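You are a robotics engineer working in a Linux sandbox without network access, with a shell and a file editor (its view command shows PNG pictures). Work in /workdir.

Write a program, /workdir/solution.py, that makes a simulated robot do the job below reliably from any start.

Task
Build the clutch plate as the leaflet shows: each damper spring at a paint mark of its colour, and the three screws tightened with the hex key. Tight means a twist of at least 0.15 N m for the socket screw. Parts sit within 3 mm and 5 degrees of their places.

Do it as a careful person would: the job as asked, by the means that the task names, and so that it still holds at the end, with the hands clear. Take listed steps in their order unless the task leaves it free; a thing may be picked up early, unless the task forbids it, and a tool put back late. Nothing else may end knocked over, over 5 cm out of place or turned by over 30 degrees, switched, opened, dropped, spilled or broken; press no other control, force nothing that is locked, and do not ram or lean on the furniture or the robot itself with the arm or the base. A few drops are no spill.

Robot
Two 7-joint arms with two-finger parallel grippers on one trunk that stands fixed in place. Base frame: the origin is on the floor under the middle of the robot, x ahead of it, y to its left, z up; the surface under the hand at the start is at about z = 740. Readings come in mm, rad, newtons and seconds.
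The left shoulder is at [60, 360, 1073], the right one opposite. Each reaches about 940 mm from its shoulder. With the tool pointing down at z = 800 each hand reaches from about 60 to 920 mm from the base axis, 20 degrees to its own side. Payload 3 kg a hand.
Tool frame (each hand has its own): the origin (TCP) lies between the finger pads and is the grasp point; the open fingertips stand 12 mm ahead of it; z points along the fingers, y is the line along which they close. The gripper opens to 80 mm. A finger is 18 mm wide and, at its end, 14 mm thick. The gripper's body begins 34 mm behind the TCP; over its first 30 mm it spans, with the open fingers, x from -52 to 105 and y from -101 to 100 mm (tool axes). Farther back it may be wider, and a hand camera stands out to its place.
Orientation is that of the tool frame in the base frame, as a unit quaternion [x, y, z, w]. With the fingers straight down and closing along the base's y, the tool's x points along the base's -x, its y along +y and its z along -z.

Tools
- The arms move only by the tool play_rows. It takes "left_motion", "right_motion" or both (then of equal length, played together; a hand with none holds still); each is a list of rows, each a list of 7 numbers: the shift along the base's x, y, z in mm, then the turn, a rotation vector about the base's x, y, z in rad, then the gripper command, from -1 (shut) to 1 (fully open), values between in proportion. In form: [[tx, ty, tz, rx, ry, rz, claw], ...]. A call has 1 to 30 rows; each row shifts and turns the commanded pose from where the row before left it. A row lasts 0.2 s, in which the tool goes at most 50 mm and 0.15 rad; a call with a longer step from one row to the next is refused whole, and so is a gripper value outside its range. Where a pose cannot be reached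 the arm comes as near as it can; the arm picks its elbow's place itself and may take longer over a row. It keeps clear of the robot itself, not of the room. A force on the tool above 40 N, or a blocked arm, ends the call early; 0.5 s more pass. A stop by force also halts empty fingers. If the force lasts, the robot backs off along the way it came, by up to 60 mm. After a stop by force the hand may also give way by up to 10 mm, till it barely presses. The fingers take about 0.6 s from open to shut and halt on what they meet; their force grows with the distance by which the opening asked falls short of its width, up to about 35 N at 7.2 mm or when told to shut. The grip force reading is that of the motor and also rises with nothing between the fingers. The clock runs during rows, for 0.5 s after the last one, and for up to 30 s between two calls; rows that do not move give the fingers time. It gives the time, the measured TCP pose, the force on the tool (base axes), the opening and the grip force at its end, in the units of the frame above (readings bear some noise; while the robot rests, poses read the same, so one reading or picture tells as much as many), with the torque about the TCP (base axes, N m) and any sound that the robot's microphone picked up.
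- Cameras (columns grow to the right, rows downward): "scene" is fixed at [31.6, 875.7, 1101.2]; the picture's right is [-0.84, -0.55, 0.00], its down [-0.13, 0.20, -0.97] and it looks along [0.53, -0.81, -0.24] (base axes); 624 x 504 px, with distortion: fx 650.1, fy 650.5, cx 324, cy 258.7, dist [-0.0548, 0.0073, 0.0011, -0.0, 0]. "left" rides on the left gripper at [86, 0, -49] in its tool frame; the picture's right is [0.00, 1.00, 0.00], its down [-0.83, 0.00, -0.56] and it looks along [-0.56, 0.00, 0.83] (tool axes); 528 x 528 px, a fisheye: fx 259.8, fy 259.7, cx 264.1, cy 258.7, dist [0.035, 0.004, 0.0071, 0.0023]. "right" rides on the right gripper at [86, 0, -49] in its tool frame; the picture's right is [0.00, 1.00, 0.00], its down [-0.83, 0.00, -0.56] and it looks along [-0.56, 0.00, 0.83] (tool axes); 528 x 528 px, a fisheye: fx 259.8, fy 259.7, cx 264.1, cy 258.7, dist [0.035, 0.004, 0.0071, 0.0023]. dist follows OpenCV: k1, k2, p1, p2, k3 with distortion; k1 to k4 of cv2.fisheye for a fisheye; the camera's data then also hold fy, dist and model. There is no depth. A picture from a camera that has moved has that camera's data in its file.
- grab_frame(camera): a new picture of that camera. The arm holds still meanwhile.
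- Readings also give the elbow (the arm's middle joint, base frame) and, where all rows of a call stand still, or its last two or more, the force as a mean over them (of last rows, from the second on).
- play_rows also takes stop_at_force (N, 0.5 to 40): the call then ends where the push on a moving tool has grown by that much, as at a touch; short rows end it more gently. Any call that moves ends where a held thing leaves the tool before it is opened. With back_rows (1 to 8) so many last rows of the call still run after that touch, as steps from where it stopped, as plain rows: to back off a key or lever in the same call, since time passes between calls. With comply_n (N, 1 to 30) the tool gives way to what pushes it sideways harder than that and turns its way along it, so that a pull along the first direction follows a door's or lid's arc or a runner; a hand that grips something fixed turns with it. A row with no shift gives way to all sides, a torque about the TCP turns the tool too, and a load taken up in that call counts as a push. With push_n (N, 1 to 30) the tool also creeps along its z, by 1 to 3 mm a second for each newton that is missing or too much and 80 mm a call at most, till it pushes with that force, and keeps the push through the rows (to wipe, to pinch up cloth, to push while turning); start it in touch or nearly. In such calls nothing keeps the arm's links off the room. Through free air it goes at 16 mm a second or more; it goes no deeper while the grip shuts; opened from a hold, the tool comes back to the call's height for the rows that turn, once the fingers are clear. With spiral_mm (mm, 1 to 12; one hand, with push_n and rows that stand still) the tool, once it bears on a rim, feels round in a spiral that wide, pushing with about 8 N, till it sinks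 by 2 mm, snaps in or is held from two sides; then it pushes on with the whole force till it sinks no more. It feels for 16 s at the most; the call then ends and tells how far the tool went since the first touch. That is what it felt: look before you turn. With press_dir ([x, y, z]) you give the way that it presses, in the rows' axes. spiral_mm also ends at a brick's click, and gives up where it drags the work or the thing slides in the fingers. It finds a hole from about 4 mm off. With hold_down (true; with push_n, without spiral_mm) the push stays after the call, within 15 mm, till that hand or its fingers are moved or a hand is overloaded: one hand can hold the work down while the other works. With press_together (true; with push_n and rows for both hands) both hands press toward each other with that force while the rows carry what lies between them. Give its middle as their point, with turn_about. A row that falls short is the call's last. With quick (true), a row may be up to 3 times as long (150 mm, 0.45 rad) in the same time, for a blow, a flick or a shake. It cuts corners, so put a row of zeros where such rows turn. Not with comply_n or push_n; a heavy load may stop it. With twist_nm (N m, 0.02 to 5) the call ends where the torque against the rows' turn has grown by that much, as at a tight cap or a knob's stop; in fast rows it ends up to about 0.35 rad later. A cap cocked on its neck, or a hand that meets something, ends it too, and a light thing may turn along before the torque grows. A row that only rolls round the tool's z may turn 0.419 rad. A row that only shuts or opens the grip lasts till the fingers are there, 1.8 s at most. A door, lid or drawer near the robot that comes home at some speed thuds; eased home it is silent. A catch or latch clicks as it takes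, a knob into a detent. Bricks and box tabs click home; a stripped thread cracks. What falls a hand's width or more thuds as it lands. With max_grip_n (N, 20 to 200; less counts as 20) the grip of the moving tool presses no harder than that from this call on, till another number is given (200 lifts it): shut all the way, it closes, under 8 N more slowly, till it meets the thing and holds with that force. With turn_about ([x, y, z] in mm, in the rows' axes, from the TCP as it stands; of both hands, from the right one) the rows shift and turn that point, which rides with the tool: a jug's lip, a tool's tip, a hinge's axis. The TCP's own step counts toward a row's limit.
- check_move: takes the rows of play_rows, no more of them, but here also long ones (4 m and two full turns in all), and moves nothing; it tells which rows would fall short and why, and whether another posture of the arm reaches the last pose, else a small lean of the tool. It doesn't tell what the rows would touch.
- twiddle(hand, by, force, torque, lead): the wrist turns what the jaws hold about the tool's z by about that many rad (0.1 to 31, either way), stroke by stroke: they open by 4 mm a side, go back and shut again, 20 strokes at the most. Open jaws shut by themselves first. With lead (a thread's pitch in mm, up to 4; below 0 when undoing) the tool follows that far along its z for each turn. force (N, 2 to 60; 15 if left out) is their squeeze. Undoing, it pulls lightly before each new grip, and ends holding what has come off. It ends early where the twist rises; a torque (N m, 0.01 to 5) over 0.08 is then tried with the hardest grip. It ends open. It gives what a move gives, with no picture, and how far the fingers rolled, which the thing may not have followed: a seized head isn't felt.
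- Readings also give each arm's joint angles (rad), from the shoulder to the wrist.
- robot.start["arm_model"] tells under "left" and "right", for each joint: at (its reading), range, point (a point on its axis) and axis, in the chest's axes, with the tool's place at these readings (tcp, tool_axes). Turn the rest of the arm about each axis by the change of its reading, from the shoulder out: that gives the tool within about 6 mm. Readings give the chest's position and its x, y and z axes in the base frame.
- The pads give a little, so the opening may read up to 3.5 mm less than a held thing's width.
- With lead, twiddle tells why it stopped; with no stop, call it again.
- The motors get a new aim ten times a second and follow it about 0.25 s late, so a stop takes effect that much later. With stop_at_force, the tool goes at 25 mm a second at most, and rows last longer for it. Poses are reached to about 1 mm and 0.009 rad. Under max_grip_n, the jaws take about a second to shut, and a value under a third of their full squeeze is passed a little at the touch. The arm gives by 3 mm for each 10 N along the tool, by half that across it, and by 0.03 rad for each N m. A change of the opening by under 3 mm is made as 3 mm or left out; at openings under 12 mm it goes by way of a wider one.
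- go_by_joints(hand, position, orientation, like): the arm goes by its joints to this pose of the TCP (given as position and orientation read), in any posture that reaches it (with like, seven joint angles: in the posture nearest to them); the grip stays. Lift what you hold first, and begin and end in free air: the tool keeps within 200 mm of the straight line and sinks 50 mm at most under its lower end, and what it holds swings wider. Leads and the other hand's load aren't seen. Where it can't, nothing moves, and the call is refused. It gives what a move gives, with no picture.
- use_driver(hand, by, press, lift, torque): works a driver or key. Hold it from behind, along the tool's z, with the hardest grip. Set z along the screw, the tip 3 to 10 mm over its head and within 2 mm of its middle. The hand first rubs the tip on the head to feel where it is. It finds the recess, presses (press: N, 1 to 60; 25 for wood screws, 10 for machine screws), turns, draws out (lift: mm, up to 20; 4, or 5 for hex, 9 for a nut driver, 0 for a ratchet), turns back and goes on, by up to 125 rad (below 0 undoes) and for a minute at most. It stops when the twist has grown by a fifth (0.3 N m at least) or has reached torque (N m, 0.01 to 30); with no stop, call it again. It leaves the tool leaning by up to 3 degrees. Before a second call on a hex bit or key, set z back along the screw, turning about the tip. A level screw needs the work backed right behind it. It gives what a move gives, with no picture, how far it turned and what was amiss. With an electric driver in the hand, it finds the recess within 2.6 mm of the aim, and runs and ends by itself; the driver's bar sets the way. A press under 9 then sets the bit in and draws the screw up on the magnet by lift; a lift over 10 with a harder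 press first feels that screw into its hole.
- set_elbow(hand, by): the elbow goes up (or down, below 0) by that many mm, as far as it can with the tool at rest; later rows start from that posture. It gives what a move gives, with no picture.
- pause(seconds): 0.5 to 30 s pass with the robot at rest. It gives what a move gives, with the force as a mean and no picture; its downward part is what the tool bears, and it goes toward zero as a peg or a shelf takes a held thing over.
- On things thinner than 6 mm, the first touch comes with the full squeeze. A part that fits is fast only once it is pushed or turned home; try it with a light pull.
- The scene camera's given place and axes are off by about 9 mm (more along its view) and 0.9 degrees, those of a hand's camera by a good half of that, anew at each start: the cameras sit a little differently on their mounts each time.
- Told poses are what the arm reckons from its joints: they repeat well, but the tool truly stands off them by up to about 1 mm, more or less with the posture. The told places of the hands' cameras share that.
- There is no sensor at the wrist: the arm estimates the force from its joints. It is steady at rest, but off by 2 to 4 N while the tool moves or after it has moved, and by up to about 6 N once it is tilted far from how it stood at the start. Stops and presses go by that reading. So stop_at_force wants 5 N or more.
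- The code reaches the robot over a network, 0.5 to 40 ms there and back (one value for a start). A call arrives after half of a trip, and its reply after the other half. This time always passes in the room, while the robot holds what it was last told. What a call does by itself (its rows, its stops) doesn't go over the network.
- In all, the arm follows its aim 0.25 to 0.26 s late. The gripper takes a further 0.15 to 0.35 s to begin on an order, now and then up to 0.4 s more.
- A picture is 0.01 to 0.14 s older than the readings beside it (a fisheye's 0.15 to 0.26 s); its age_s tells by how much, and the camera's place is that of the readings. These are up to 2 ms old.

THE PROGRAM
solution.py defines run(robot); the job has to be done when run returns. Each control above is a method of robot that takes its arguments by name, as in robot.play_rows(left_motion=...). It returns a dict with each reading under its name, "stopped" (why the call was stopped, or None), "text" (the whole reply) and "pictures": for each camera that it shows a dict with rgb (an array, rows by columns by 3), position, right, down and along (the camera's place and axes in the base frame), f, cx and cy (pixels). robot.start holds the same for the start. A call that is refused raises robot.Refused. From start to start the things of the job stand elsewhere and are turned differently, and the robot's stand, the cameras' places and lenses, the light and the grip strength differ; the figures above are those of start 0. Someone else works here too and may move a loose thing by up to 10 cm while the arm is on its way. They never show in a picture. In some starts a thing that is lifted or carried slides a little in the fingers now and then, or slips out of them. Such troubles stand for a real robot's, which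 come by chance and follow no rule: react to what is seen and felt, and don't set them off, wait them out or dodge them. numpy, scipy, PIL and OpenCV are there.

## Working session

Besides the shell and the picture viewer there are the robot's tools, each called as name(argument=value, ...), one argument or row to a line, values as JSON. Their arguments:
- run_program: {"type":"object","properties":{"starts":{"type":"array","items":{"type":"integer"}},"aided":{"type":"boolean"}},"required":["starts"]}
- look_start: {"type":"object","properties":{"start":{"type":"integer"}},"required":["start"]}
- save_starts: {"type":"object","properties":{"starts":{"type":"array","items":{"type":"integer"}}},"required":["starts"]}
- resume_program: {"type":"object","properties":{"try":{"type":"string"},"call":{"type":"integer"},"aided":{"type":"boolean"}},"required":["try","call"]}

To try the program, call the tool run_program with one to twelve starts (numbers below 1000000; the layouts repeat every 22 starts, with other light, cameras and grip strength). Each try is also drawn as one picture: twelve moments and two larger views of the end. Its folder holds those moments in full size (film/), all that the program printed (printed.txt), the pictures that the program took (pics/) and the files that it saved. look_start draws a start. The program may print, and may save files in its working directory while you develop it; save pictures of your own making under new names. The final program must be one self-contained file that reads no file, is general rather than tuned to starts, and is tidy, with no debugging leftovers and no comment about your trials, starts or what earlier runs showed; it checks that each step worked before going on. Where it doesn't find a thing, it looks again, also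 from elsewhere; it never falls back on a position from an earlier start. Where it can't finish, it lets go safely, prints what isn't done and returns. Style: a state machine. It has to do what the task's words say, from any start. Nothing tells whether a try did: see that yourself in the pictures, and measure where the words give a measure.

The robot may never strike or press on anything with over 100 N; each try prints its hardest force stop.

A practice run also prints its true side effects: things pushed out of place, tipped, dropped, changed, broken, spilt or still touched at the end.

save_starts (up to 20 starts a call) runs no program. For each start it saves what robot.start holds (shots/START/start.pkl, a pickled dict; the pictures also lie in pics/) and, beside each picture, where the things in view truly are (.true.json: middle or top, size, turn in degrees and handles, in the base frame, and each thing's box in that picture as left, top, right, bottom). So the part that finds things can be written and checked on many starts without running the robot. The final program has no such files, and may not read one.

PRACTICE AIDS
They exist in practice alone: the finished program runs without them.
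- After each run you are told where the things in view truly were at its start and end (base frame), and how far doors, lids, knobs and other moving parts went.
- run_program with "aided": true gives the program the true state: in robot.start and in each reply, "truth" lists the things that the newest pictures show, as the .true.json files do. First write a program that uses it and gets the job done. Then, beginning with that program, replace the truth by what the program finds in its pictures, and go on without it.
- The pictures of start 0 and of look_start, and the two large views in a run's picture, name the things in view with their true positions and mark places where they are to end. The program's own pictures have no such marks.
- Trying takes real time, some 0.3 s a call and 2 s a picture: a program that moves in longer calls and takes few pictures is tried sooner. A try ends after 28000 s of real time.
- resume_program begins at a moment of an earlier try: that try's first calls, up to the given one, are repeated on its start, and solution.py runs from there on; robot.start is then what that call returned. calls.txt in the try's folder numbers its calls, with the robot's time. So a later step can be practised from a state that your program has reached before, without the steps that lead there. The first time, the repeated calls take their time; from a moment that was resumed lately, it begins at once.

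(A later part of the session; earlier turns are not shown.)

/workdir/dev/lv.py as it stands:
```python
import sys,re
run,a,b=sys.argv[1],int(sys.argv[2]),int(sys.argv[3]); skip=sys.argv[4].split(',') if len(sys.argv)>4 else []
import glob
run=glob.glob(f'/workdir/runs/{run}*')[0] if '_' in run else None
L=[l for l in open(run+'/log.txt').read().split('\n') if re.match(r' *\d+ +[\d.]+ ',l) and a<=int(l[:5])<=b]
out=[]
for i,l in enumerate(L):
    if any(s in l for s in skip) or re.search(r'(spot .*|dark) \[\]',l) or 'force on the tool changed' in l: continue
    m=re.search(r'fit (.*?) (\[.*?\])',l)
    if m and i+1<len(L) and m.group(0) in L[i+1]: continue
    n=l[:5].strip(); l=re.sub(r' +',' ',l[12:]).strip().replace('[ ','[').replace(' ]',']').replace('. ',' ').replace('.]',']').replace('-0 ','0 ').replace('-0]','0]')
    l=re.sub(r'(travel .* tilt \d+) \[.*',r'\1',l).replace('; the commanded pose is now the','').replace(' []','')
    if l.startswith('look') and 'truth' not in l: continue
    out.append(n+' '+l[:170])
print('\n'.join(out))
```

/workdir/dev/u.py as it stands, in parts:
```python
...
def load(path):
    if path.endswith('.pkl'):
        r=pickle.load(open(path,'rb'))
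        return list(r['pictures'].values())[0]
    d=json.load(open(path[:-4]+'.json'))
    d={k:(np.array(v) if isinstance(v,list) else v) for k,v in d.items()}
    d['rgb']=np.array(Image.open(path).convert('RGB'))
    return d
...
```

```bash
cd /workdir/dev && cat > t71.py <<'EOF'
import glob,json,pickle,numpy as np
CS=[((0,5,17),(547,70)),((1,13),(447,-80)),((2,),(747,-30)),((3,4,7,12),(497,70)),((6,),(697,-80)),((8,15),(497,20)),((9,10),(497,-80)),((11,18),(597,20)),((14,20,21),(547,-30)),((16,19),(547,20))]
def truth(d):
    T={}
    for f in glob.glob(d):
        d=json.load(open(f)); d=d if isinstance(d,list) else d.get('things',d)
        for t in d: T[(t['name'],tuple(t['centre']))]=t
    return list(T.values())
for s in range(24):
    c=[C for L,C in CS if s%22 in L][0]
    T=truth(f'/workdir/shots/{s}/pics/*.true.json')
    print(s,c,' '.join(f"{t['name'].split()[0][0]}{t['name'].split()[-1][0]}({t['centre'][0]-c[0]:.0f},{t['centre'][1]-c[1]:.0f})" for t in sorted(T,key=lambda t:t['name']) if t['name'].split()[-1] in('spring','screw','hub','cover','washer','ring','key')))
EOF
python t71.py; ls ../runs/024_start157/pics | head
```

```text
0 (547, 70) br(-74,-265) dc(64,-336) fw(-74,-190) fw(-74,-340) lk(-144,-350) rs(13,375) rs(-75,240) rs(-64,199) ss(-188,-106) ss(-142,-228) ss(-190,-268) sh(60,262) ys(-126,335) ys(-126,267) ys(-126,199)
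1 (447, -80) br(-74,-265) dc(60,-258) fw(-74,-190) fw(-74,-340) rs(-83,299) rs(-64,267) rs(53,230) ss(-142,-180) ss(-195,-233) ss(-142,-276) sh(68,375) ys(-134,373) ys(-126,267) ys(-126,199)
2 (747, -30) br(-74,-265) dc(60,-258) fw(-74,-190) fw(-74,-340) lk(-144,-350) rs(-85,377) rs(-64,267) rs(-64,199) ss(-142,-180) ss(-142,-228) ss(-195,-256) sh(47,368) ys(-86,315) ys(-159,250) ys(-126,199)
3 (497, 70) br(-74,-265) dc(60,-258) fw(-74,-190) fw(-74,-340) lk(-144,-350) rs(-85,370) rs(-64,267) rs(-64,199) ss(-142,-180) ss(-186,-204) ss(-180,-265) sh(107,338) ys(-186,441) ys(-126,267) ys(-126,199)
4 (497, 70) br(-74,-265) dc(60,-258) fw(-74,-190) fw(-74,-340) lk(-144,-350) rs(-21,358) rs(-64,267) rs(28,177) ss(-142,-180) ss(-125,-219) ss(-161,-280) sh(64,350) ys(-110,383) ys(-98,321) ys(-126,199)
5 (547, 70) br(-74,-265) dc(116,-339) fw(-74,-190) fw(-74,-340) rs(-6,375) rs(-64,267) rs(-64,199) ss(-182,-117) ss(-186,-207) ss(-123,-280) sh(60,262) ys(-84,444) ys(-108,299) ys(-126,199)
6 (697, -80) br(-74,-265) dc(86,-343) fw(-74,-190) fw(-74,-340) lk(-144,-350) rs(11,484) rs(-64,267) rs(-64,199) ss(-171,-179) ss(-142,-228) ss(-142,-276) sh(60,262) ys(-107,374) ys(-126,267) ys(-126,199)
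7 (497, 70) br(-74,-265) dc(113,-339) fw(-74,-190) fw(-74,-340) rs(-37,367) rs(3,218) rs(-64,199) ss(-179,-158) ss(-142,-228) ss(-197,-321) sh(112,335) ys(-158,319) ys(-171,246) ys(-126,199)
8 (497, 20) br(-74,-265) dc(85,-355) fw(-74,-190) fw(-74,-340) rs(5,392) rs(-96,317) rs(-66,228) ss(-177,-99) ss(-142,-228) ss(-142,-276) sh(60,262) ys(-125,380) ys(-164,315) ys(-169,246)
9 (497, -80) br(-74,-265) dc(87,-354) fw(-74,-190) fw(-74,-340) rs(-64,335) rs(-64,267) rs(-1,200) ss(-194,-202) ss(-142,-228) ss(-199,-256) sh(80,351) ys(-96,387) ys(-153,280) ys(-126,199)
10 (497, -80) br(-74,-265) dc(113,-330) fw(-74,-190) fw(-74,-340) lk(-144,-350) rs(17,372) rs(-70,294) rs(-64,199) ss(-183,-128) ss(-181,-187) ss(-142,-276) sh(60,262) ys(-92,399) ys(-126,267) ys(-126,199)
11 (597, 20) br(-74,-265) dc(91,-343) fw(-74,-190) fw(-74,-340) lk(-144,-350) rs(-64,335) rs(-64,267) rs(-64,199) ss(-180,-207) ss(-130,-241) ss(-142,-276) sh(106,332) ys(-129,377) ys(-143,292) ys(-126,199)
12 (497, 70) br(-74,-265) dc(60,-258) fw(-74,-190) fw(-74,-340) lk(-144,-350) rs(85,472) rs(-87,300) rs(-64,199) ss(-142,-180) ss(-142,-228) ss(-185,-283) sh(60,262) ys(-122,373) ys(-126,267) ys(-126,199)
13 (447, -80) br(-74,-265) dc(60,-258) fw(-74,-190) fw(-74,-340) lk(-144,-350) rs(50,377) rs(-54,311) rs(-64,199) ss(-181,-165) ss(-183,-242) ss(-142,-276) sh(60,262) ys(-112,379) ys(-126,267) ys(-126,199)
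14 (547, -30) br(-74,-265) dc(74,-324) fw(-74,-190) fw(-74,-340) lk(-144,-350) rs(-81,384) rs(-103,294) rs(-64,199) ss(-142,-180) ss(-142,-228) ss(-179,-291) sh(60,262) ys(-135,396) ys(-162,245) ys(-126,199)
15 (497, 20) br(-74,-265) dc(60,-258) fw(-74,-190) fw(-74,-340) rs(40,385) rs(-64,267) rs(-64,199) ss(-187,-164) ss(-142,-228) ss(-142,-276) sh(60,262) ys(-131,389) ys(-90,332) ys(-126,199)
16 (547, 20) br(-74,-265) dc(60,-258) fw(-74,-190) fw(-74,-340) rs(-107,318) rs(-5,294) rs(-64,199) ss(-142,-180) ss(-194,-206) ss(-181,-266) sh(115,314) ys(-193,351) ys(-167,248) ys(-126,199)
17 (547, 70) br(-74,-265) dc(69,-282) fw(-74,-190) fw(-74,-340) lk(-144,-350) rs(-53,367) rs(-64,267) rs(54,176) ss(-183,-192) ss(-142,-228) ss(-142,-276) sh(84,326) ys(-126,335) ys(-126,267) ys(-126,199)
18 (597, 20) br(-74,-265) dc(81,-353) fw(-74,-190) fw(-74,-340) lk(-144,-350) rs(-59,399) rs(-55,291) rs(-64,199) ss(-168,-171) ss(-142,-228) ss(-142,-276) sh(111,309) ys(-138,449) ys(-171,288) ys(-126,199)
19 (547, 20) br(-74,-265) dc(75,-347) fw(-74,-190) fw(-74,-340) lk(-144,-350) rs(-78,413) rs(-54,301) rs(-64,199) ss(-142,-180) ss(-180,-227) ss(-142,-276) sh(96,343) ys(-170,415) ys(-169,304) ys(-162,241)
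20 (547, -30) br(-74,-265) dc(60,-258) fw(-74,-190) fw(-74,-340) rs(-43,368) rs(-64,267) rs(-64,199) ss(-186,-122) ss(-142,-228) ss(-142,-276) sh(60,262) ys(-202,474) ys(-169,251) ys(-126,199)
21 (547, -30) br(-74,-265) dc(70,-314) fw(-74,-190) fw(-74,-340) lk(-144,-350) rs(-77,296) rs(-64,267) rs(49,188) ss(-189,-181) ss(-142,-228) ss(-142,-276) sh(84,355) ys(-184,319) ys(-153,249) ys(-126,199)
22 (547, 70) br(-74,-265) dc(64,-336) fw(-74,-190) fw(-74,-340) lk(-144,-350) rs(13,375) rs(-75,240) rs(-64,199) ss(-188,-106) ss(-142,-228) ss(-190,-268) sh(60,262) ys(-126,335) ys(-126,267) ys(-126,199)
23 (447, -80) br(-74,-265) dc(60,-258) fw(-74,-190) fw(-74,-340) rs(-83,299) rs(-64,267) rs(53,230) ss(-142,-180) ss(-195,-233) ss(-142,-276) sh(68,375) ys(-134,373) ys(-126,267) ys(-126,199)
000_left.json
000_left.png
000_right.json
000_right.png
000_scene.json
000_scene.png
005_left.json
005_left.png
008_left.json
008_left.png
```

```bash
cd /workdir && cat runs/024_start167/printed.txt; grep -n "TROUBLE\|MISSED\|STATE" runs/024_start167/log.txt | sed -n '/screw 4/,$p' | cut -d: -f2- | head -120
```

```text
Not in place: screw, hex key. Screws put in but not tightened: 2
t=1525 real=4320 ['295:the right arm was stopped on its way', '390:the right arm was stopped on its way', '439:the jaws did not close rightly on the screw', '581:the left arm did not get to its place', '584:the left arm did not get to its place', '714:the left arm did not get to its place']
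 414  501.0 STATE next_step screw 4
 414  501.0 STATE find screw 4
 429  524.7 STATE pick screw 4
 439  542.4 TROUBLE the jaws did not close rightly on the screw
 439  542.4 STATE recover screw 4
 441  545.1 STATE find screw 4
 455  569.5 STATE pick screw 4
 466  590.8 STATE place screw 4
 475  603.4 STATE run_down screw 4
 518  673.3 STATE run_down screw 4
 527  683.3 STATE next_step screw 3
 527  683.3 STATE find screw 3
 541  704.9   MISSED the screw cannot be grasped there
 541  704.9   MISSED the right camera cannot be brought there
 552  721.0 STATE pick screw 3
 564  736.1 STATE place screw 3
 572  750.1 STATE find screw 3
 581  766.0 TROUBLE the left arm did not get to its place
 581  766.0 STATE recover screw 3
 583  768.7 STATE find screw 3
 584  773.2 TROUBLE the left arm did not get to its place
 584  773.2 STATE recover screw 3
 586  775.9 STATE find screw 3
 599  797.6 STATE pick screw 3
 610  817.9 STATE place screw 3
 619  830.9 STATE find screw 3
 632  846.3 STATE pick screw 3
 642  860.0 STATE place screw 3
 654  873.9 STATE run_down screw 3
 697  948.9 STATE run_down screw 3
 706  958.9 STATE next_step screw 2
 706  958.9 STATE find screw 2
 706  958.9   MISSED the right camera cannot be brought there
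 714  974.1 TROUBLE the left arm did not get to its place
 714  974.1 STATE recover screw 2
 716  976.9 STATE find screw 2
 717  978.1 TROUBLE the left arm did not get to its place
 717  978.1 STATE recover screw 2
 719  980.8 STATE find screw 2
 720  984.2   MISSED the right camera cannot be brought there
 732 1010.9 STATE pick screw 2
 745 1032.2 STATE place screw 2
 746 1033.9 TROUBLE the left arm did not get to its place
 746 1033.9 STATE recover screw 2
 748 1036.6 STATE find screw 2
 758 1051.5   MISSED the screw is not where it was seen
 787 1084.4   MISSED what was sighted is no screw
 800 1100.7   MISSED what was sighted is no screw
 800 1100.7 TROUBLE no screw is within reach
 800 1100.7 STATE recover screw 2
 802 1104.8 STATE find screw 2
 818 1124.4   MISSED what was sighted is no screw
 831 1142.1   MISSED what was sighted is no screw
 838 1153.3   MISSED the screw is not where it was seen
 854 1171.7 TROUBLE no screw is within reach
 854 1171.7 STATE recover screw 2
 856 1174.6 STATE find screw 2
 872 1194.0   MISSED what was sighted is no screw
 885 1210.0   MISSED what was sighted is no screw
 892 1222.1   MISSED the screw is not where it was seen
 908 1242.0 TROUBLE no screw is within reach
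 908 1242.0 STATE recover screw 2
 910 1244.8 STATE find screw 2
 926 1264.0   MISSED what was sighted is no screw
 939 1281.6   MISSED what was sighted is no screw
 946 1293.6   MISSED the screw is not where it was seen
 962 1312.5 TROUBLE no screw is within reach
 962 1312.5 STATE recover screw 2
 964 1315.3 STATE find screw 2
 980 1334.9   MISSED what was sighted is no screw
 993 1350.6   MISSED what was sighted is no screw
1000 1361.7   MISSED the screw is not where it was seen
1016 1382.7 TROUBLE no screw is within reach
1016 1382.7 STATE recover screw 2
1018 1385.5 STATE find screw 2
1034 1405.5   MISSED what was sighted is no screw
1047 1421.2   MISSED what was sighted is no screw
1054 1432.4   MISSED the screw is not where it was seen
1070 1451.9 TROUBLE no screw is within reach
1070 1451.9 STATE recover screw 2
1072 1454.7 STATE find screw 2
1088 1474.0   MISSED what was sighted is no screw
1101 1490.3   MISSED what was sighted is no screw
1108 1502.3   MISSED the screw is not where it was seen
1124 1522.5 TROUBLE no screw is within reach
1124 1522.5 STATE give_up screw 2
1124 1522.5 STATE finish screw 2
```

View /workdir/runs/024_start167/film.png

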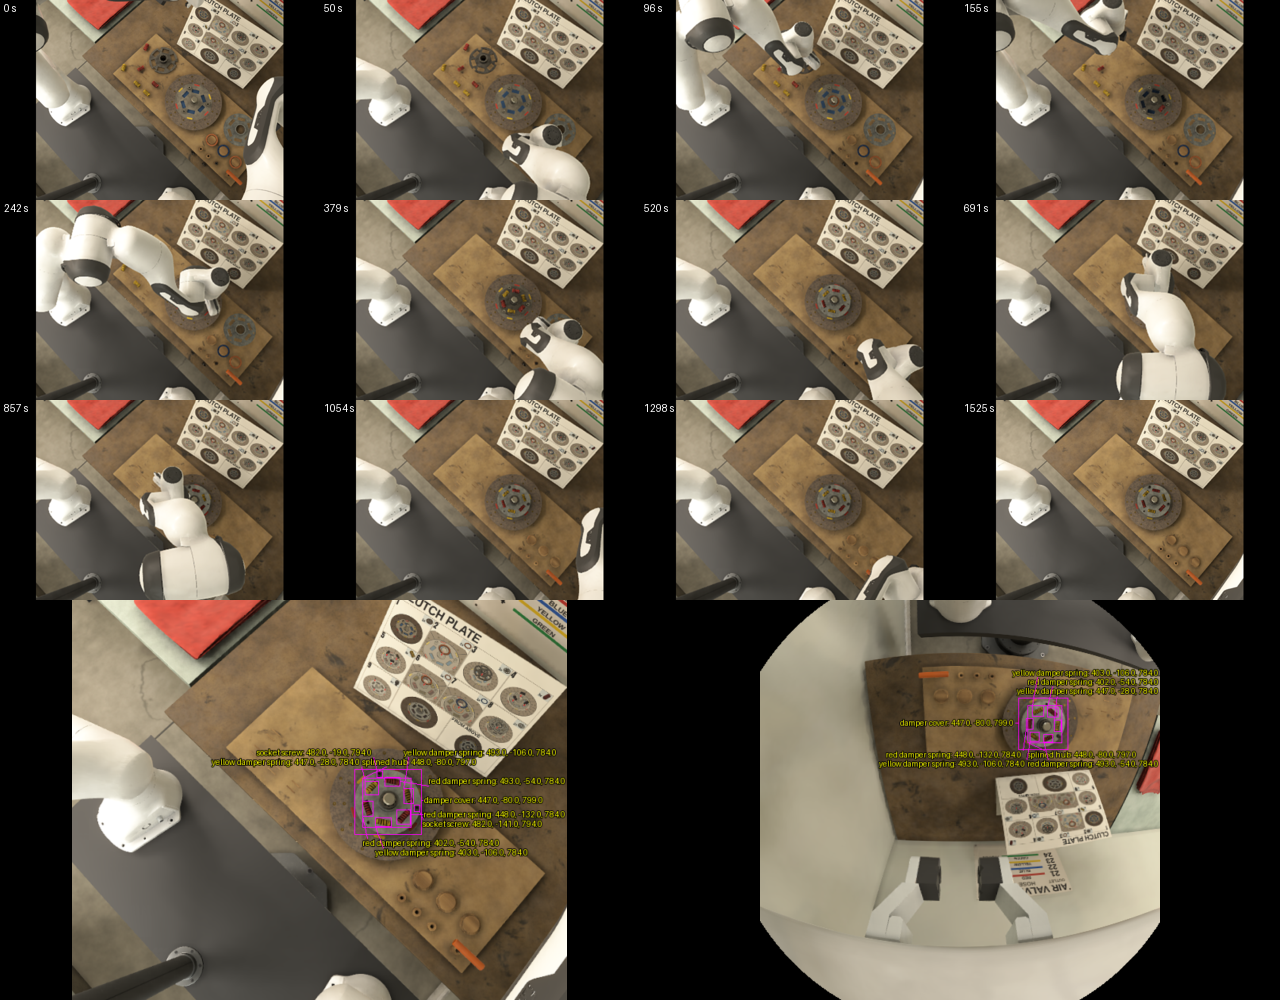

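```bash
cd /workdir && python dev/lv.py 024_start167 527 600 "spot,dark,fit"; echo ......; python dev/lv.py 024_start167 706 760 "spot"
```

```text
527 STATE next_step screw 3
527 STATE find screw 3
530 travel right [305.8 -263.3 828.8] yaw 0 tilt 23
534 travel right [335.7 -255.3 787.4] yaw 60 tilt 11
539 travel right [294.9 -186.2 787.6] yaw 0 tilt 11
541 MISSED the screw cannot be grasped there
541 MISSED the right camera cannot be brought there
543 travel right [400 -360 1370] yaw 0 tilt 0
544 travel left [319.5 -251.2 852.6] yaw 0 tilt 0
547 travel left [331.7 -293.4 802.6] yaw 30 tilt 0
550 travel left [299.5 -179.7 802.6] yaw 0 tilt 0
552 aim screw [266.1 -244.8 746.7] axis [-99 1.1] cost 24.3 hold 66 8.4 slant 0 truth [([266.0, -245.0, 747.0], 90)]
552 STATE pick screw 3
553 grip left 28 -> 28.0
556 travel left [260.2 -245.1 786.1] yaw 0 tilt 0
558 aim screw [266.1 -244.8 746.7] axis [-99.5 1.1] cost 24.3 hold 66 8.4 slant 0 truth [([266.0, -245.0, 747.0], 90)]
558 grip left 28 -> 28.0
560 feel [260.1 -245 754.1] off [-0.2 0 -0.4] F [2.2, 0.3, -0.2] w 28.0
561 grip left 0 -> 19.6
564 look left [259.9 -244.8 784] w 19.6 truth-load [-0.1 -0.4 0] y88.0 t90
564 STATE place screw 3
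567 travel left [535.9 215.9 780.7] yaw -81 tilt 1
569 look left [535.8 216.3 780.5] w 19.6 truth-load [-0.2 -0.2 -0.5] y-176.0 t91
570 feel [535.9 215.9 761.7] off [-0.1 0.2 3.7] F [0.3, 0.1, -0.8] w 19.6
571 grip left 31.6 -> 31.5
572 STATE find screw 3
575 travel left [319.3 -325.4 852.6] yaw 0 tilt 0
579 REFUSED go_by_joints it found no way there; nothing moved
580 ! play_rows None ['left hand out of reach, approached as far as the arm can: row 13 (row 13: the arm would meet the other arm; short by 8.0 mm and 0.122 rad)']
581 REFUSED go_by_joints it found no way there; nothing moved
581 TROUBLE the left arm did not get to its place
581 STATE recover screw 3
583 STATE find screw 3
584 TROUBLE the left arm did not get to its place
584 STATE recover screw 3
586 STATE find screw 3
587 travel left [400 470 1250] yaw 0 tilt 0
589 travel right [593.6 209.2 856.7] yaw 0 tilt 0
594 travel right [571.4 136.3 810.6] yaw 0 tilt 0
597 travel right [493.2 273.3 810.6] yaw 60 tilt 0
599 aim screw [537.3 208 758.7] axis [-175.4 1.1] cost 13.4 hold 61 0.3 slant 15 truth [([537.0, 208.0, 758.0], 89)]
599 STATE pick screw 3
600 grip right 22 -> 23.1
......
706 fit SCREW_HEAD [706] q=0.72 [481.8 -140.7 794.1] d [-0.2 0.1 0] deg [0 0 0]
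706 STATE next_step screw 2
706 STATE find screw 2
706 MISSED the right camera cannot be brought there
707 travel right [400 -360 1370] yaw 0 tilt 0
708 travel left [317.8 -325.4 852.6] yaw 0 tilt 0
710 dark [(0.83, [265.0, -322.0])]
712 REFUSED go_by_joints it found no way there; nothing moved
713 ! play_rows None ['left hand out of reach, approached as far as the arm can: row 13 (row 13: the arm would meet the other arm; short by 8.0 mm and 0.122 rad)']
714 REFUSED go_by_joints it found no way there; nothing moved
714 TROUBLE the left arm did not get to its place
714 STATE recover screw 2
716 STATE find screw 2
717 TROUBLE the left arm did not get to its place
717 STATE recover screw 2
719 STATE find screw 2
720 travel left [400 470 1250] yaw 0 tilt 0
720 MISSED the right camera cannot be brought there
721 travel right [400 -360 1370] yaw 0 tilt 0
722 travel left [312.2 -298.5 852.6] yaw 30 tilt 0
724 dark [(0.82, [265.0, -322.0])]
727 travel left [311.6 -257.1 802.6] yaw 120 tilt 0
730 travel left [297.8 -255.4 802.6] yaw 0 tilt 0
732 fit screw [724, 729, 732] q=0.56 [263.7 -322 746.5] d [-0.1 -0.1 0] deg [0 0 0]
732 fit screw [732] q=0.57 [263.8 -322.2 746.1] d [0 -0.1 -0.5] deg [0 0 0]
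732 aim screw [263.7 -322 746.5] axis [83.7 15.5] cost 27.7 hold 66 10.4 slant 9 truth [([264.0, -322.0, 746.0], 74)]
732 STATE pick screw 2
733 grip left 28 -> 27.6
735 REFUSED go_by_joints it found no way there; nothing moved
737 travel left [257.3 -321.6 787.3] yaw 180 tilt 9
739 fit screw [724, 729, 732, 739] q=0.56 [263.8 -322.2 746.5] d [0.1 -0.1 0] deg [0 0 0]
739 fit screw [739] q=0.63 [263.9 -322.3 746.5] d [0.1 -0.2 -0.1] deg [0 0 0]
739 aim screw [263.8 -322.2 746.5] axis [82.8 15.5] cost 27.4 hold 66 10.2 slant 0 truth [([264.0, -322.0, 746.0], 74)]
739 grip left 28 -> 27.6
741 feel [256.7 -320.5 754.1] off [-0.1 0.3 -0.1] F [2.4, 1.6, -1.8] w 27.6
742 grip left 0 -> 20.3
745 look left [256.7 -320.3 783.6] w 20.3 truth-load [0.1 -0.1 -1] y-173.0 t74
745 STATE place screw 2
746 ! play_rows stopped in row 4 (left hand): the held thing left the tool
746 TROUBLE the left arm did not get to its place
746 STATE recover screw 2
747 ! pause None ['heard: thud']
748 STATE find screw 2
749 travel left [400 470 1250] yaw 0 tilt 0
750 travel right [255.8 -339.3 1039.8] yaw -60 tilt 11
752 dark [(0.61, [188.0, -200.0])]
753 travel right [403.3 -320.9 1000.6] yaw 0 tilt 0
755 dark [(0.64, [507.0, -115.0]), (0.58, [228.0, -268.0])]
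756 travel right [530 -152 912.3] yaw 0 tilt 0
758 MISSED the screw is not where it was seen
759 travel right [533.3 -421 1000.6] yaw 0 tilt 0
```

```bash
cd /workdir && grep -n "^ 74[5-7]" runs/024_start167/log.txt | cut -c1-250; sed -n 740,750p runs/024_start167/calls.txt | cut -c1-400; for s in 154 155 163 167; do echo == $s; python dev/lv.py 024_start$s 0 2000 "spot,dark,fit,travel,grip,feel,look,STATE,turn,pat,aim,key ,wind,touch" | grep -v "MISSED" | cut -c1-220 | head -40; done
```

```text
854: 745 1032.2   look left [ 256.7 -320.3  783.6] w 20.3 truth-load [ 0.1 -0.1 -1. ] y-173.0 t74
855: 745 1032.2 STATE place screw 2
856: 746 1033.9    ! play_rows stopped in row 4 (left hand): the held thing left the tool; the commanded pose is now the  []
857: 746 1033.9 TROUBLE the left arm did not get to its place
858: 746 1033.9 STATE recover screw 2
859: 747 1035.5    ! pause None ['heard: thud']
740 1035.5 s pause
741 1036.6 s play_rows
742 1039.8 s go_by_joints
743 1043.2 s go_by_joints
744 1044.2 s pause
745 1044.2 s grab_frame
746 1046.8 s go_by_joints
747 1047.8 s pause
748 1047.8 s grab_frame
749 1050.5 s go_by_joints
750 1051.5 s pause
== 154
170 ! play_rows stopped in row 2 (left hand): the held thing left the tool
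170 TROUBLE the left arm did not get to its place
194 TROUBLE the jaws did not close rightly on the red spring
225 ! play_rows stopped in row 6 (right hand): the held thing left the tool
255 ! play_rows stopped in row 3 (left hand): the held thing left the tool
255 TROUBLE the left arm did not get to its place
573 ! play_rows stopped in row 3 (right hand): the force on the tool passed its limit at 40 N (the reading
573 TROUBLE the fingers met something on their way to the screw
931 ! play_rows stopped in row 29 (right hand): the torque grew by the amount asked; the commanded pose is
933 ! play_rows stopped in row 4 (right hand): the torque grew by the amount asked; the commanded pose is
992 ! play_rows stopped in row 30 (right hand): the torque grew by the amount asked; the commanded pose is
994 ! play_rows stopped in row 8 (right hand): the torque grew by the amount asked; the commanded pose is
996 ! play_rows stopped in row 3 (right hand): the torque grew by the amount asked; the commanded pose is
1058 ! play_rows stopped in row 3 (right hand): the torque grew by the amount asked; the commanded pose is
== 155
508 ! play_rows stopped in row 1 (right hand): the force on the tool passed its limit at 40 N (the reading
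577 REFUSED go_by_joints it found no way there; nothing moved
578 ! play_rows None ['left hand out of reach, approached as far as the arm can: row 11 (row 11: the arm would meet the other arm; short by 4.0 mm and 0.052 rad)']
579 REFUSED go_by_joints it found no way there; nothing moved
579 TROUBLE the left arm did not get to its place
582 TROUBLE the left arm did not get to its place
600 REFUSED go_by_joints it found no way there; nothing moved
602 ! play_rows None ["left hand out of reach, approached as far as the arm can: row 4 (row 4: the arm would meet the robot's body; short by 12.0 mm and 0.0 rad)"]
602 TROUBLE the left arm did not get to its place
619 REFUSED go_by_joints it found no way there; nothing moved
797 ! play_rows stopped in row 4 (right hand): the torque grew by the amount asked; the commanded pose is
816 ! play_rows stopped in row 13 (right hand): the torque grew by the amount asked; the commanded pose is
818 ! play_rows stopped in row 6 (right hand): the torque grew by the amount asked; the commanded pose is
909 ! play_rows stopped in row 8 (right hand): the torque grew by the amount asked; the commanded pose is
1003 ! play_rows stopped in row 6 (right hand): the torque grew by the amount asked; the commanded pose is
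1005 ! play_rows stopped in row 6 (right hand): the torque grew by the amount asked; the commanded pose is
== 163
49 ! play_rows stopped in row 11 (right hand): the force on the tool passed its limit at 40 N (the readin
638 REFUSED go_by_joints it found no way there; nothing moved
639 ! play_rows None ['left hand out of reach, approached as far as the arm can: row 16 (row 16: the arm would meet the other arm; short by 8.0 mm and 0.105 rad)']
640 REFUSED go_by_joints it found no way there; nothing moved
640 TROUBLE the left arm did not get to its place
643 TROUBLE the left arm did not get to its place
665 REFUSED go_by_joints it found no way there; nothing moved
666 ! play_rows None ["left hand out of reach, approached as far as the arm can: row 17 (row 17: the arm would meet the robot's body; short by 6.0 mm and 0.122 rad)"]
667 REFUSED go_by_joints it found no way there; nothing moved
667 TROUBLE the left arm did not get to its place
824 ! play_rows stopped in row 9 (right hand): the torque grew by the amount asked; the commanded pose is
846 ! play_rows stopped in row 14 (right hand): the torque grew by the amount asked; the commanded pose is
880 ! play_rows stopped in row 6 (right hand): the torque grew by the amount asked; the commanded pose is
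882 ! play_rows stopped in row 8 (right hand): the torque grew by the amount asked; the commanded pose is
968 ! play_rows stopped in row 7 (right hand): the torque grew by the amount asked; the commanded pose is
== 167
63 REFUSED go_by_joints it found no way there; nothing moved
295 ! play_rows stopped in row 7 (right hand): the held thing left the tool ['heard: thud']
295 TROUBLE the right arm was stopped on its way
319 ! play_rows stopped in row 5 (right hand): the force on the tool passed its limit at 40 N (the reading
390 ! go_by_joints stopped (right hand): the held thing left the tool measured
390 TROUBLE the right arm was stopped on its way
439 TROUBLE the jaws did not close rightly on the screw
579 REFUSED go_by_joints it found no way there; nothing moved
580 ! play_rows None ['left hand out of reach, approached as far as the arm can: row 13 (row 13: the arm would meet the other arm; short by 8.0 mm and 0.122 rad)']
581 REFUSED go_by_joints it found no way there; nothing moved
581 TROUBLE the left arm did not get to its place
584 TROUBLE the left arm did not get to its place
612 REFUSED go_by_joints it found no way there; nothing moved
712 REFUSED go_by_joints it found no way there; nothing moved
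713 ! play_rows None ['left hand out of reach, approached as far as the arm can: row 13 (row 13: the arm would meet the other arm; short by 8.0 mm and 0.122 rad)']
714 REFUSED go_by_joints it found no way there; nothing moved
714 TROUBLE the left arm did not get to its place
717 TROUBLE the left arm did not get to its place
735 REFUSED go_by_joints it found no way there; nothing moved
746 ! play_rows stopped in row 4 (left hand): the held thing left the tool
746 TROUBLE the left arm did not get to its place
747 ! pause None ['heard: thud']
800 TROUBLE no screw is within reach
854 TROUBLE no screw is within reach
908 TROUBLE no screw is within reach
962 TROUBLE no screw is within reach
1016 TROUBLE no screw is within reach
1070 TROUBLE no screw is within reach
1124 TROUBLE no screw is within reach
```

```bash
cd /workdir && for x in "163 44 53" "155 503 512" "167 312 323" "154 566 576"; do set -- $x; echo == $1; python dev/lv.py 024_start$1 $2 $3 "spot,dark"; grep -h "passed its limit" runs/024_start$1/log.txt | cut -c1-300; done; cat runs/024_*/printed.txt | cut -c1-200; cat dev/drops.py; cd dev; python drops.py 24
```

```text
== 163
45 travel right [497.5 -80 821.6] yaw -10 tilt 0
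47 look right [497.1 -80.4 821.4] w 57.9 truth-load [0 -0.6 -2.1] y-139.0 t0
47 fit MARKS [47] q=0.52 [497.4 -80 778.3] d [0 0 0] deg [0 0 0]
49 ! play_rows stopped in row 11 (right hand): the force on the tool passed its limit at 40 N (the readin
49 feel [497.5 -80 791.1] off [-0.2 0.2 -0.3] F [-1.7, -1.1, 1.3] w 57.9
50 grip right 63.9 -> 63.9
51 STATE check friction washer 15
52 grip right 48 -> 47.9
  49   58.2    ! play_rows stopped in row 11 (right hand): the force on the tool passed its limit at 40 N (the readin []
== 155
503 travel right [311.5 -353.8 809] yaw 20 tilt 20
505 fit SCREW_HEAD [490, 494, 499, 505] q=0.69 [305.9 -355.9 763.3] d [0 0 0] deg [0 0 0]
505 fit SCREW_HEAD [505] q=0.80 [306.1 -356 763.1] d [0.2 -0.1 -0.2] deg [0 0 0]
505 aim screw [305.9 -355.9 763.3] axis [0 89.7] cost 10.5 hold 21 2 slant 20 truth [([305.0, -356.0, 763.0], 0)]
505 grip right 22 -> 23.1
507 feel [311.5 -353.9 777] off [0.1 0.2 -0.1] F [0.7, -1.2, -1.3] w 23.1
508 ! play_rows stopped in row 1 (right hand): the force on the tool passed its limit at 40 N (the reading
508 grip right 0 -> 11.9
511 look right [312.2 -353.7 807.5] w 11.9 truth-load [-0.4 0.1 0.1] y-90.0 t0
511 fit screw [511] q=0.68 [305.8 -356 792.8] d [0.4 0.1 -0.1] deg [0 -3.8 0]
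511 STATE place screw 3
 508  655.2    ! play_rows stopped in row 1 (right hand): the force on the tool passed its limit at 40 N (the reading []
== 167
312 grip right 68 -> 67.9
315 travel right [437.5 -309.7 799.3] yaw 2 tilt 0
317 fit friction washer [303, 306, 311, 317] q=0.50 [437.6 -309.8 757.9] d [0.1 0 0] deg [0 0 0]
317 fit friction washer [317] q=0.51 [437.2 -309.9 758.2] d [-0.4 -0.2 0.3] deg [0 0 0]
317 aim friction washer [437.6 -309.8 757.9] axis [3.9 0] cost 2.4 hold 0 0 slant 0 truth [([438.0, -310.0, 756.0], 0)]
317 grip right 68 -> 67.9
319 ! play_rows stopped in row 5 (right hand): the force on the tool passed its limit at 40 N (the reading
319 feel [437.6 -309.8 765.5] off [-0.3 0.8 1.7] F [0.1, -1.5, -0.1] w 67.9
320 grip right 0 -> 57.7
323 look right [437.2 -309.5 796.9] w 57.7 truth-load [0.6 0.5 -1.8] y-82.0 t0
323 STATE place friction washer 7
 319  383.2    ! play_rows stopped in row 5 (right hand): the force on the tool passed its limit at 40 N (the reading []
== 154
566 grip right 28 -> 27.9
569 travel right [358.6 -35.3 786.1] yaw 0 tilt 0
571 fit screw [557, 560, 565, 571] q=0.53 [358.6 -35.3 750.1] d [0 0 0] deg [0 0 0]
571 fit screw [571] q=0.25 [358.6 -35.3 751.6] d [0 0 1.5] deg [0 0 0]
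571 aim screw [358.6 -35.3 750.1] axis [174.6 -89.7] cost 29.1 hold 66 6.0 slant 0 truth
571 grip right 28 -> 27.9
573 ! play_rows stopped in row 3 (right hand): the force on the tool passed its limit at 40 N (the reading
573 feel [358.6 -35.3 754.1] off [0 -0.3 17.9] F [-1.9, 1.2, 2.9] w 27.9
573 TROUBLE the fingers met something on their way to the screw
573 STATE recover screw 3
575 STATE find screw 3
576 travel right [411.1 -34.8 855.3] yaw 0 tilt 0
 573  702.1    ! play_rows stopped in row 3 (right hand): the force on the tool passed its limit at 40 N (the reading []
t=1492 real=5305 ['170:the left arm did not get to its place', '194:the jaws did not close rightly on the red spring', '255:the left arm did not get to its place', '573:the fingers met something on th
t=1437 real=5522 ['579:the left arm did not get to its place', '582:the left arm did not get to its place', '602:the left arm did not get to its place']
t=1354 real=4986 []
Not in place: yellow spring, friction washer, preload ring, cover, screw, screw, screw, hex key. Screws put in but not tightened: 0
t=772 real=1712 ['281:no yellow spring is within reach', '319:no yellow spring is within reach', '353:no yellow spring is within reach', '390:no yellow spring is within reach', '428:no yellow spring i
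t=1274 real=5127 ['110:the left arm did not get to its place']
t=1338 real=4882 ['141:the left arm did not get to its place', '340:the right arm was stopped on its way', '404:the right arm did not get to its place', '636:the right arm was stopped on its way']
t=1434 real=5169 ['640:the left arm did not get to its place', '643:the left arm did not get to its place', '667:the left arm did not get to its place']
t=1299 real=4889 ['358:the cover is not where it was seen']
Not in place: screw, hex key. Screws put in but not tightened: 2
t=1525 real=4320 ['295:the right arm was stopped on its way', '390:the right arm was stopped on its way', '439:the jaws did not close rightly on the screw', '581:the left arm did not get to its place'
t=1247 real=4706 []
t=1305 real=4944 []
t=1136 real=4504 []
from st import *
import os
import re,sys
for run in sorted(glob.glob('/workdir/runs/0%s*'%sys.argv[1])):
    name=run.split('/')[-1]
    if not os.path.exists(run+'/states.pkl'): continue
    d=pickle.load(open(run+'/states.pkl','rb')); K=looks(name)
    for l in open(run+'/log.txt'):
        if 'left the tool' in l or 'no longer rightly' in l:
            n=int(l[:5]); s=d[max(k for k in d if k!='start' and k<=n)]
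            side=s['side']; ld=s['arms'][side][5]
            if not ld: print(name,n,'no load',l[12:80]); continue
            kind=ld[0][0]; P=np.array(s['reply'][side+'_position']); w=ld[0][2][3]
            prev=[x for k,x in K.items() if k<=n][-1]; after=[x for k,x in K.items() if k>n][:2]
            T0=[t for t in prev[8] if t['name'].split()[-1]==kind.split()[-1]]
            new=[]
            for x in after:
                new+=[(np.round(t['centre']).tolist(),t['tilt']) for t in x[8] if t['name'].split()[-1]==kind.split()[-1] and all(length(np.array(t['centre'])-u['centre'])>3 for u in T0)]
            print(name[4:],n,kind,'w',w,'C',place_of(s['room'][0])[:2].round(),'from',place_of(prev[3]).round(),'at',P.round(),'->',new[:1],re.search(r'row \d+',l) and re.search(r'row \d+',l).group(0))
start154 170 red spring w 34.5 C [547.  70.] from [483. 269. 808.] at [483. 270. 840.] -> [([437.0, 179.0, 762.0], 27)] row 2
start154 225 red spring w 18.5 C [547.  70.] from [496.  92. 822.] at [424. 187. 810.] -> [([502.0, 97.0, 784.0], 45)] row 6
start154 255 yellow spring w 34.5 C [547.  70.] from [421. 269. 807.] at [420. 269. 860.] -> [([439.0, 270.0, 762.0], 113)] row 3
start160 110 red spring w 34.5 C [697. -80.] from [633. 119. 809.] at [633. 117. 806.] -> [([633.0, 130.0, 762.0], 0)] row 2
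start162 141 red spring w 34.5 C [497.  20.] from [431. 248. 807.] at [431. 249. 840.] -> [([430.0, 255.0, 762.0], 2)] row 2
start162 340 friction washer w 57.1 C [497.  20.] from [ 424. -320.  801.] at [ 504. -140.  866.] -> [([497.0, -170.0, 753.0], 0)] row 9
start162 404 preload ring w 57.1 C [497.  20.] from [ 423. -245.  800.] at [ 423. -245.  860.] -> [([424.0, -244.0, 761.0], 0)] row 3
start162 636 screw w 12.2 C [497.  20.] from [ 356. -254.  808.] at [ 442. -178.  916.] -> [([420.0, -202.0, 762.0], 0)] row 5
start167 295 friction washer w 57.1 C [447. -80.] from [ 374. -420.  801.] at [ 450. -278.  865.] -> [([438.0, -310.0, 756.0], 0)] row 7
start167 390 cover w 51.9 C [447. -80.] from [ 507. -338.  798.] at [447. -78. 861.] -> [([448.0, -81.0, 800.0], 1)] None
start167 746 screw w 14 C [447. -80.] from [ 257. -320.  784.] at [ 257. -320.  859.] -> [([-83.0, -157.0, 51.0], 75)] row 4
```

```bash
cd /workdir/dev && cat > t72.py <<'EOF'
import pickle
d=pickle.load(open('/workdir/runs/024_start154/states.pkl','rb'))
print(d[573]['reply']['stopped']); print(d[573]['reply']['text'][:1500])
d=pickle.load(open('/workdir/runs/024_start155/states.pkl','rb'))
for k in (579,582,602):
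    r=d[k]['reply']; print(k,[l for l in r['text'].split('\n') if not l.startswith(('chest','clock'))])
EOF
python t72.py; python lv.py 024_start155 570 625 "spot,dark,fit"; python lv.py 024_start163 630 690 "spot,dark,fit"
```

```text
stopped in row 3 (right hand): the force on the tool passed its limit at 40 N (the readings are from after the stop); the commanded pose is now the measured one
clock: 702.1
left_position: [399.7, 470.4, 1250.2]
left_orientation: [0.0, 1.0, -0.001, 0.0]
left_ft_force: [-0.4, -0.6, 0.8]
left_moment: [-0.11, -0.12, -0.09]
left_width: 0.0
left_gripper_force: 17.7
left_joint angles: [-0.342, -0.616, 0.019, 2.197, 0.012, 1.562, -0.326]
left_elbow: [-48.1, 319.9, 1378.9]
right_position: [358.6, -35.6, 772.0]
right_orientation: [0.0, 1.0, 0.0, 0.001]
right_ft_force: [-1.9, 1.2, 2.9]
right_moment: [-0.3, -0.11, -0.15]
right_width: 27.9
right_gripper_force: 0.0
right_joint angles: [0.803, 0.372, 0.017, 2.559, -0.033, 0.209, 0.85]
right_elbow: [192.2, -221.0, 1337.1]
right joints allow a turn about the tool's z of: [2.094, -5.236]
chest position: [-0.0, 0.1, 1072.9]
chest axes: [[1.0, 0.0, 0.0], [0.0, 1.0, 0.0], [0.0, 0.0, 1.0]]
stops so far: 1, the hardest at 40 N
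stopped in row 3 (right hand): the force on the tool passed its limit at 40 N (the readings are from after the stop); the commanded pose is now the measured one
579 ['left_position: [225.5, -318.5, 860.0]', 'left_orientation: [0.596, 0.803, 0.001, 0.0]', 'left_ft_force: [1.6, 0.0, 0.3]', 'left_moment: [-0.02, 0.25, -0.14]', 'left_width: 0.0', 'left_gripper_force: 26.1', 'left_joint angles: [0.677, 0.939, 0.848, 1.543, -0.787, 1.028, 0.469]', 'left_elbow: [245.1, 131.9, 1216.1]', 'left hand out of reach, approached as far as the arm can: row 11 (row 11: the arm would meet the other arm; short by 4.0 mm and 0.052 rad)', 'right_position: [400.1, -360.0, 1370.0]', 'right_orientation: [0.001, 1.0, 0.0, 0.0]', 'right_ft_force: [-0.8, -1.0, -0.3]', 'right_moment: [-0.1, -0.04, -0.22]', 'right_width: 20.1', 'right_gripper_force: 0.2', 'right_joint angles: [0.009, -0.538, -0.005, 1.815, -0.002, 1.866, 0.005]', 'right_elbow: [-31.1, -361.0, 1386.9]', "left joints allow a turn about the tool's z of: [4.189, -0.349]", 'stops so far: 1, the hardest at 40 N']
582 ['left_position: [224.9, -318.3, 899.9]', 'left_orientation: [0.595, 0.804, 0.001, 0.001]', 'left_ft_force: [1.4, -0.6, 0.9]', 'left_moment: [0.08, 0.18, -0.15]', 'left_width: 0.0', 'left_gripper_force: 26.0', 'left_joint angles: [0.634, 0.904, 0.925, 1.541, -0.784, 1.1, 0.471]', 'left_elbow: [246.0, 142.0, 1229.1]', 'right_position: [400.2, -360.0, 1370.0]', 'right_orientation: [0.001, 1.0, 0.0, 0.0]', 'right_ft_force: [-0.5, -1.2, -0.2]', 'right_moment: [-0.08, -0.02, -0.18]', 'right_width: 20.1', 'right_gripper_force: 0.1', 'right_joint angles: [0.009, -0.538, -0.005, 1.815, -0.002, 1.866, 0.005]', 'right_elbow: [-31.1, -361.0, 1386.9]', "left joints allow a turn about the tool's z of: [4.189, 0.0]", 'stops so far: 1, the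 hardest at 40 N']
602 ['left_position: [246.9, -314.7, 797.5]', 'left_orientation: [0.0, 1.0, 0.0, -0.001]', 'left_ft_force: [-0.8, -2.7, 0.9]', 'left_moment: [0.32, -0.12, -0.14]', 'left_width: 27.9', 'left_gripper_force: 0.1', 'left_joint angles: [0.948, 0.887, 0.426, 1.541, -0.452, 0.813, 1.55]', 'left_elbow: [203.1, 103.0, 1214.0]', "left hand out of reach, approached as far as the arm can: row 4 (row 4: the arm would meet the robot's body; short by 12.0 mm and 0.0 rad)", 'right_position: [400.2, -360.0, 1370.0]', 'right_orientation: [0.001, 1.0, 0.0, 0.0]', 'right_ft_force: [-0.4, 0.1, -2.0]', 'right_moment: [-0.12, 0.08, -0.27]', 'right_width: 20.1', 'right_gripper_force: 0.1', 'right_joint angles: [0.009, -0.539, -0.005, 1.815, -0.002, 1.866, 0.005]', 'right_elbow: [-31.1, -361.0, 1386.9]', "left joints allow a turn about the tool's z of: [0.873, 0.0]", 'stops so far: 1, the hardest at 40 N']
570 STATE next_step screw 2
570 STATE find screw 2
570 MISSED the right camera cannot be brought there
570 MISSED the right camera cannot be brought there
570 MISSED the right camera cannot be brought there
571 travel right [400 -360 1370] yaw 0 tilt 0
573 travel left [313.9 -315.2 842.4] yaw 0 tilt 0
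577 REFUSED go_by_joints it found no way there; nothing moved
578 ! play_rows None ['left hand out of reach, approached as far as the arm can: row 11 (row 11: the arm would meet the other arm; short by 4.0 mm and 0.052 rad)']
579 REFUSED go_by_joints it found no way there; nothing moved
579 TROUBLE the left arm did not get to its place
579 STATE recover screw 2
581 STATE find screw 2
582 TROUBLE the left arm did not get to its place
582 STATE recover screw 2
584 STATE find screw 2
585 travel left [400 470 1250] yaw 0 tilt 0
585 MISSED the right camera cannot be brought there
586 travel right [400 -360 1370] yaw 0 tilt 0
587 travel left [302.8 -288.3 842.4] yaw 30 tilt 0
592 travel left [293.8 -247.1 792.4] yaw 120 tilt 0
595 travel left [289.4 -249.7 792.4] yaw 0 tilt 0
597 aim screw [251.8 -313.5 746.5] axis [-143.3 15.5] cost 22.8 hold 66 6.9 slant 0 truth [([252.0, -313.0, 746.0], 75)]
597 STATE pick screw 2
598 grip left 28 -> 27.9
600 REFUSED go_by_joints it found no way there; nothing moved
602 ! play_rows None ["left hand out of reach, approached as far as the arm can: row 4 (row 4: the arm would meet the robot's body; short by 12.0 mm and 0.0 rad)"]
602 TROUBLE the left arm did not get to its place
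602 STATE recover screw 2
604 STATE find screw 2
605 travel left [400 470 1250] yaw 0 tilt 0
605 MISSED the right camera cannot be brought there
606 travel right [400 -360 1370] yaw 0 tilt 0
607 travel left [302.8 -289.8 842.4] yaw 30 tilt 0
612 travel left [293.8 -247.1 792.4] yaw 120 tilt 0
615 travel left [289.4 -249.7 792.4] yaw 0 tilt 0
617 aim screw [251.9 -313.3 746.5] axis [-142.9 15.5] cost 23.1 hold 66 6.9 slant 0 truth [([252.0, -313.0, 746.0], 75)]
617 STATE pick screw 2
617 grip left 28 -> 27.9
619 REFUSED go_by_joints it found no way there; nothing moved
621 travel left [248.6 -312.9 786.1] yaw -20 tilt 0
623 aim screw [251.6 -313.2 746.5] axis [-142.6 15.5] cost 23.1 hold 66 6.9 slant 0 truth [([252.0, -313.0, 746.0], 75)]
623 grip left 28 -> 27.9
625 feel [248.4 -312.9 754.1] off [-0.4 -0.2 0] F [0.4, 1.6, 0.1] w 27.9
630 MISSED the screw cannot be grasped there
632 travel right [400 -360 1370] yaw 0 tilt 0
634 travel left [356.5 -309.8 843.3] yaw 30 tilt 0
638 REFUSED go_by_joints it found no way there; nothing moved
639 ! play_rows None ['left hand out of reach, approached as far as the arm can: row 16 (row 16: the arm would meet the other arm; short by 8.0 mm and 0.105 rad)']
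640 REFUSED go_by_joints it found no way there; nothing moved
640 TROUBLE the left arm did not get to its place
640 STATE recover screw 2
642 STATE find screw 2
643 TROUBLE the left arm did not get to its place
643 STATE recover screw 2
645 STATE find screw 2
646 travel left [400 470 1250] yaw 0 tilt 0
647 travel right [302 -297.7 836.8] yaw 60 tilt 23
652 travel right [332.8 -279.1 807] yaw 120 tilt 11
657 travel right [313.8 -277.5 786] yaw 0 tilt 23
659 MISSED the screw cannot be grasped there
661 travel right [400 -360 1370] yaw 0 tilt 0
662 travel left [270.3 -277.2 843.3] yaw 120 tilt 0
665 REFUSED go_by_joints it found no way there; nothing moved
666 ! play_rows None ["left hand out of reach, approached as far as the arm can: row 17 (row 17: the arm would meet the robot's body; short by 6.0 mm and 0.122 rad)"]
667 REFUSED go_by_joints it found no way there; nothing moved
667 TROUBLE the left arm did not get to its place
667 STATE recover screw 2
669 STATE find screw 2
670 travel left [400 470 1250] yaw 0 tilt 0
671 travel right [303.5 -299.2 836.8] yaw 60 tilt 23
676 travel right [332.8 -279.1 807] yaw 120 tilt 11
681 travel right [313.8 -277.5 786] yaw 0 tilt 23
683 MISSED the screw cannot be grasped there
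685 travel right [400 -360 1370] yaw 0 tilt 0
686 travel left [270.3 -277.2 843.3] yaw 120 tilt 0
690 travel left [341 -261 793.3] yaw 120 tilt 0
```

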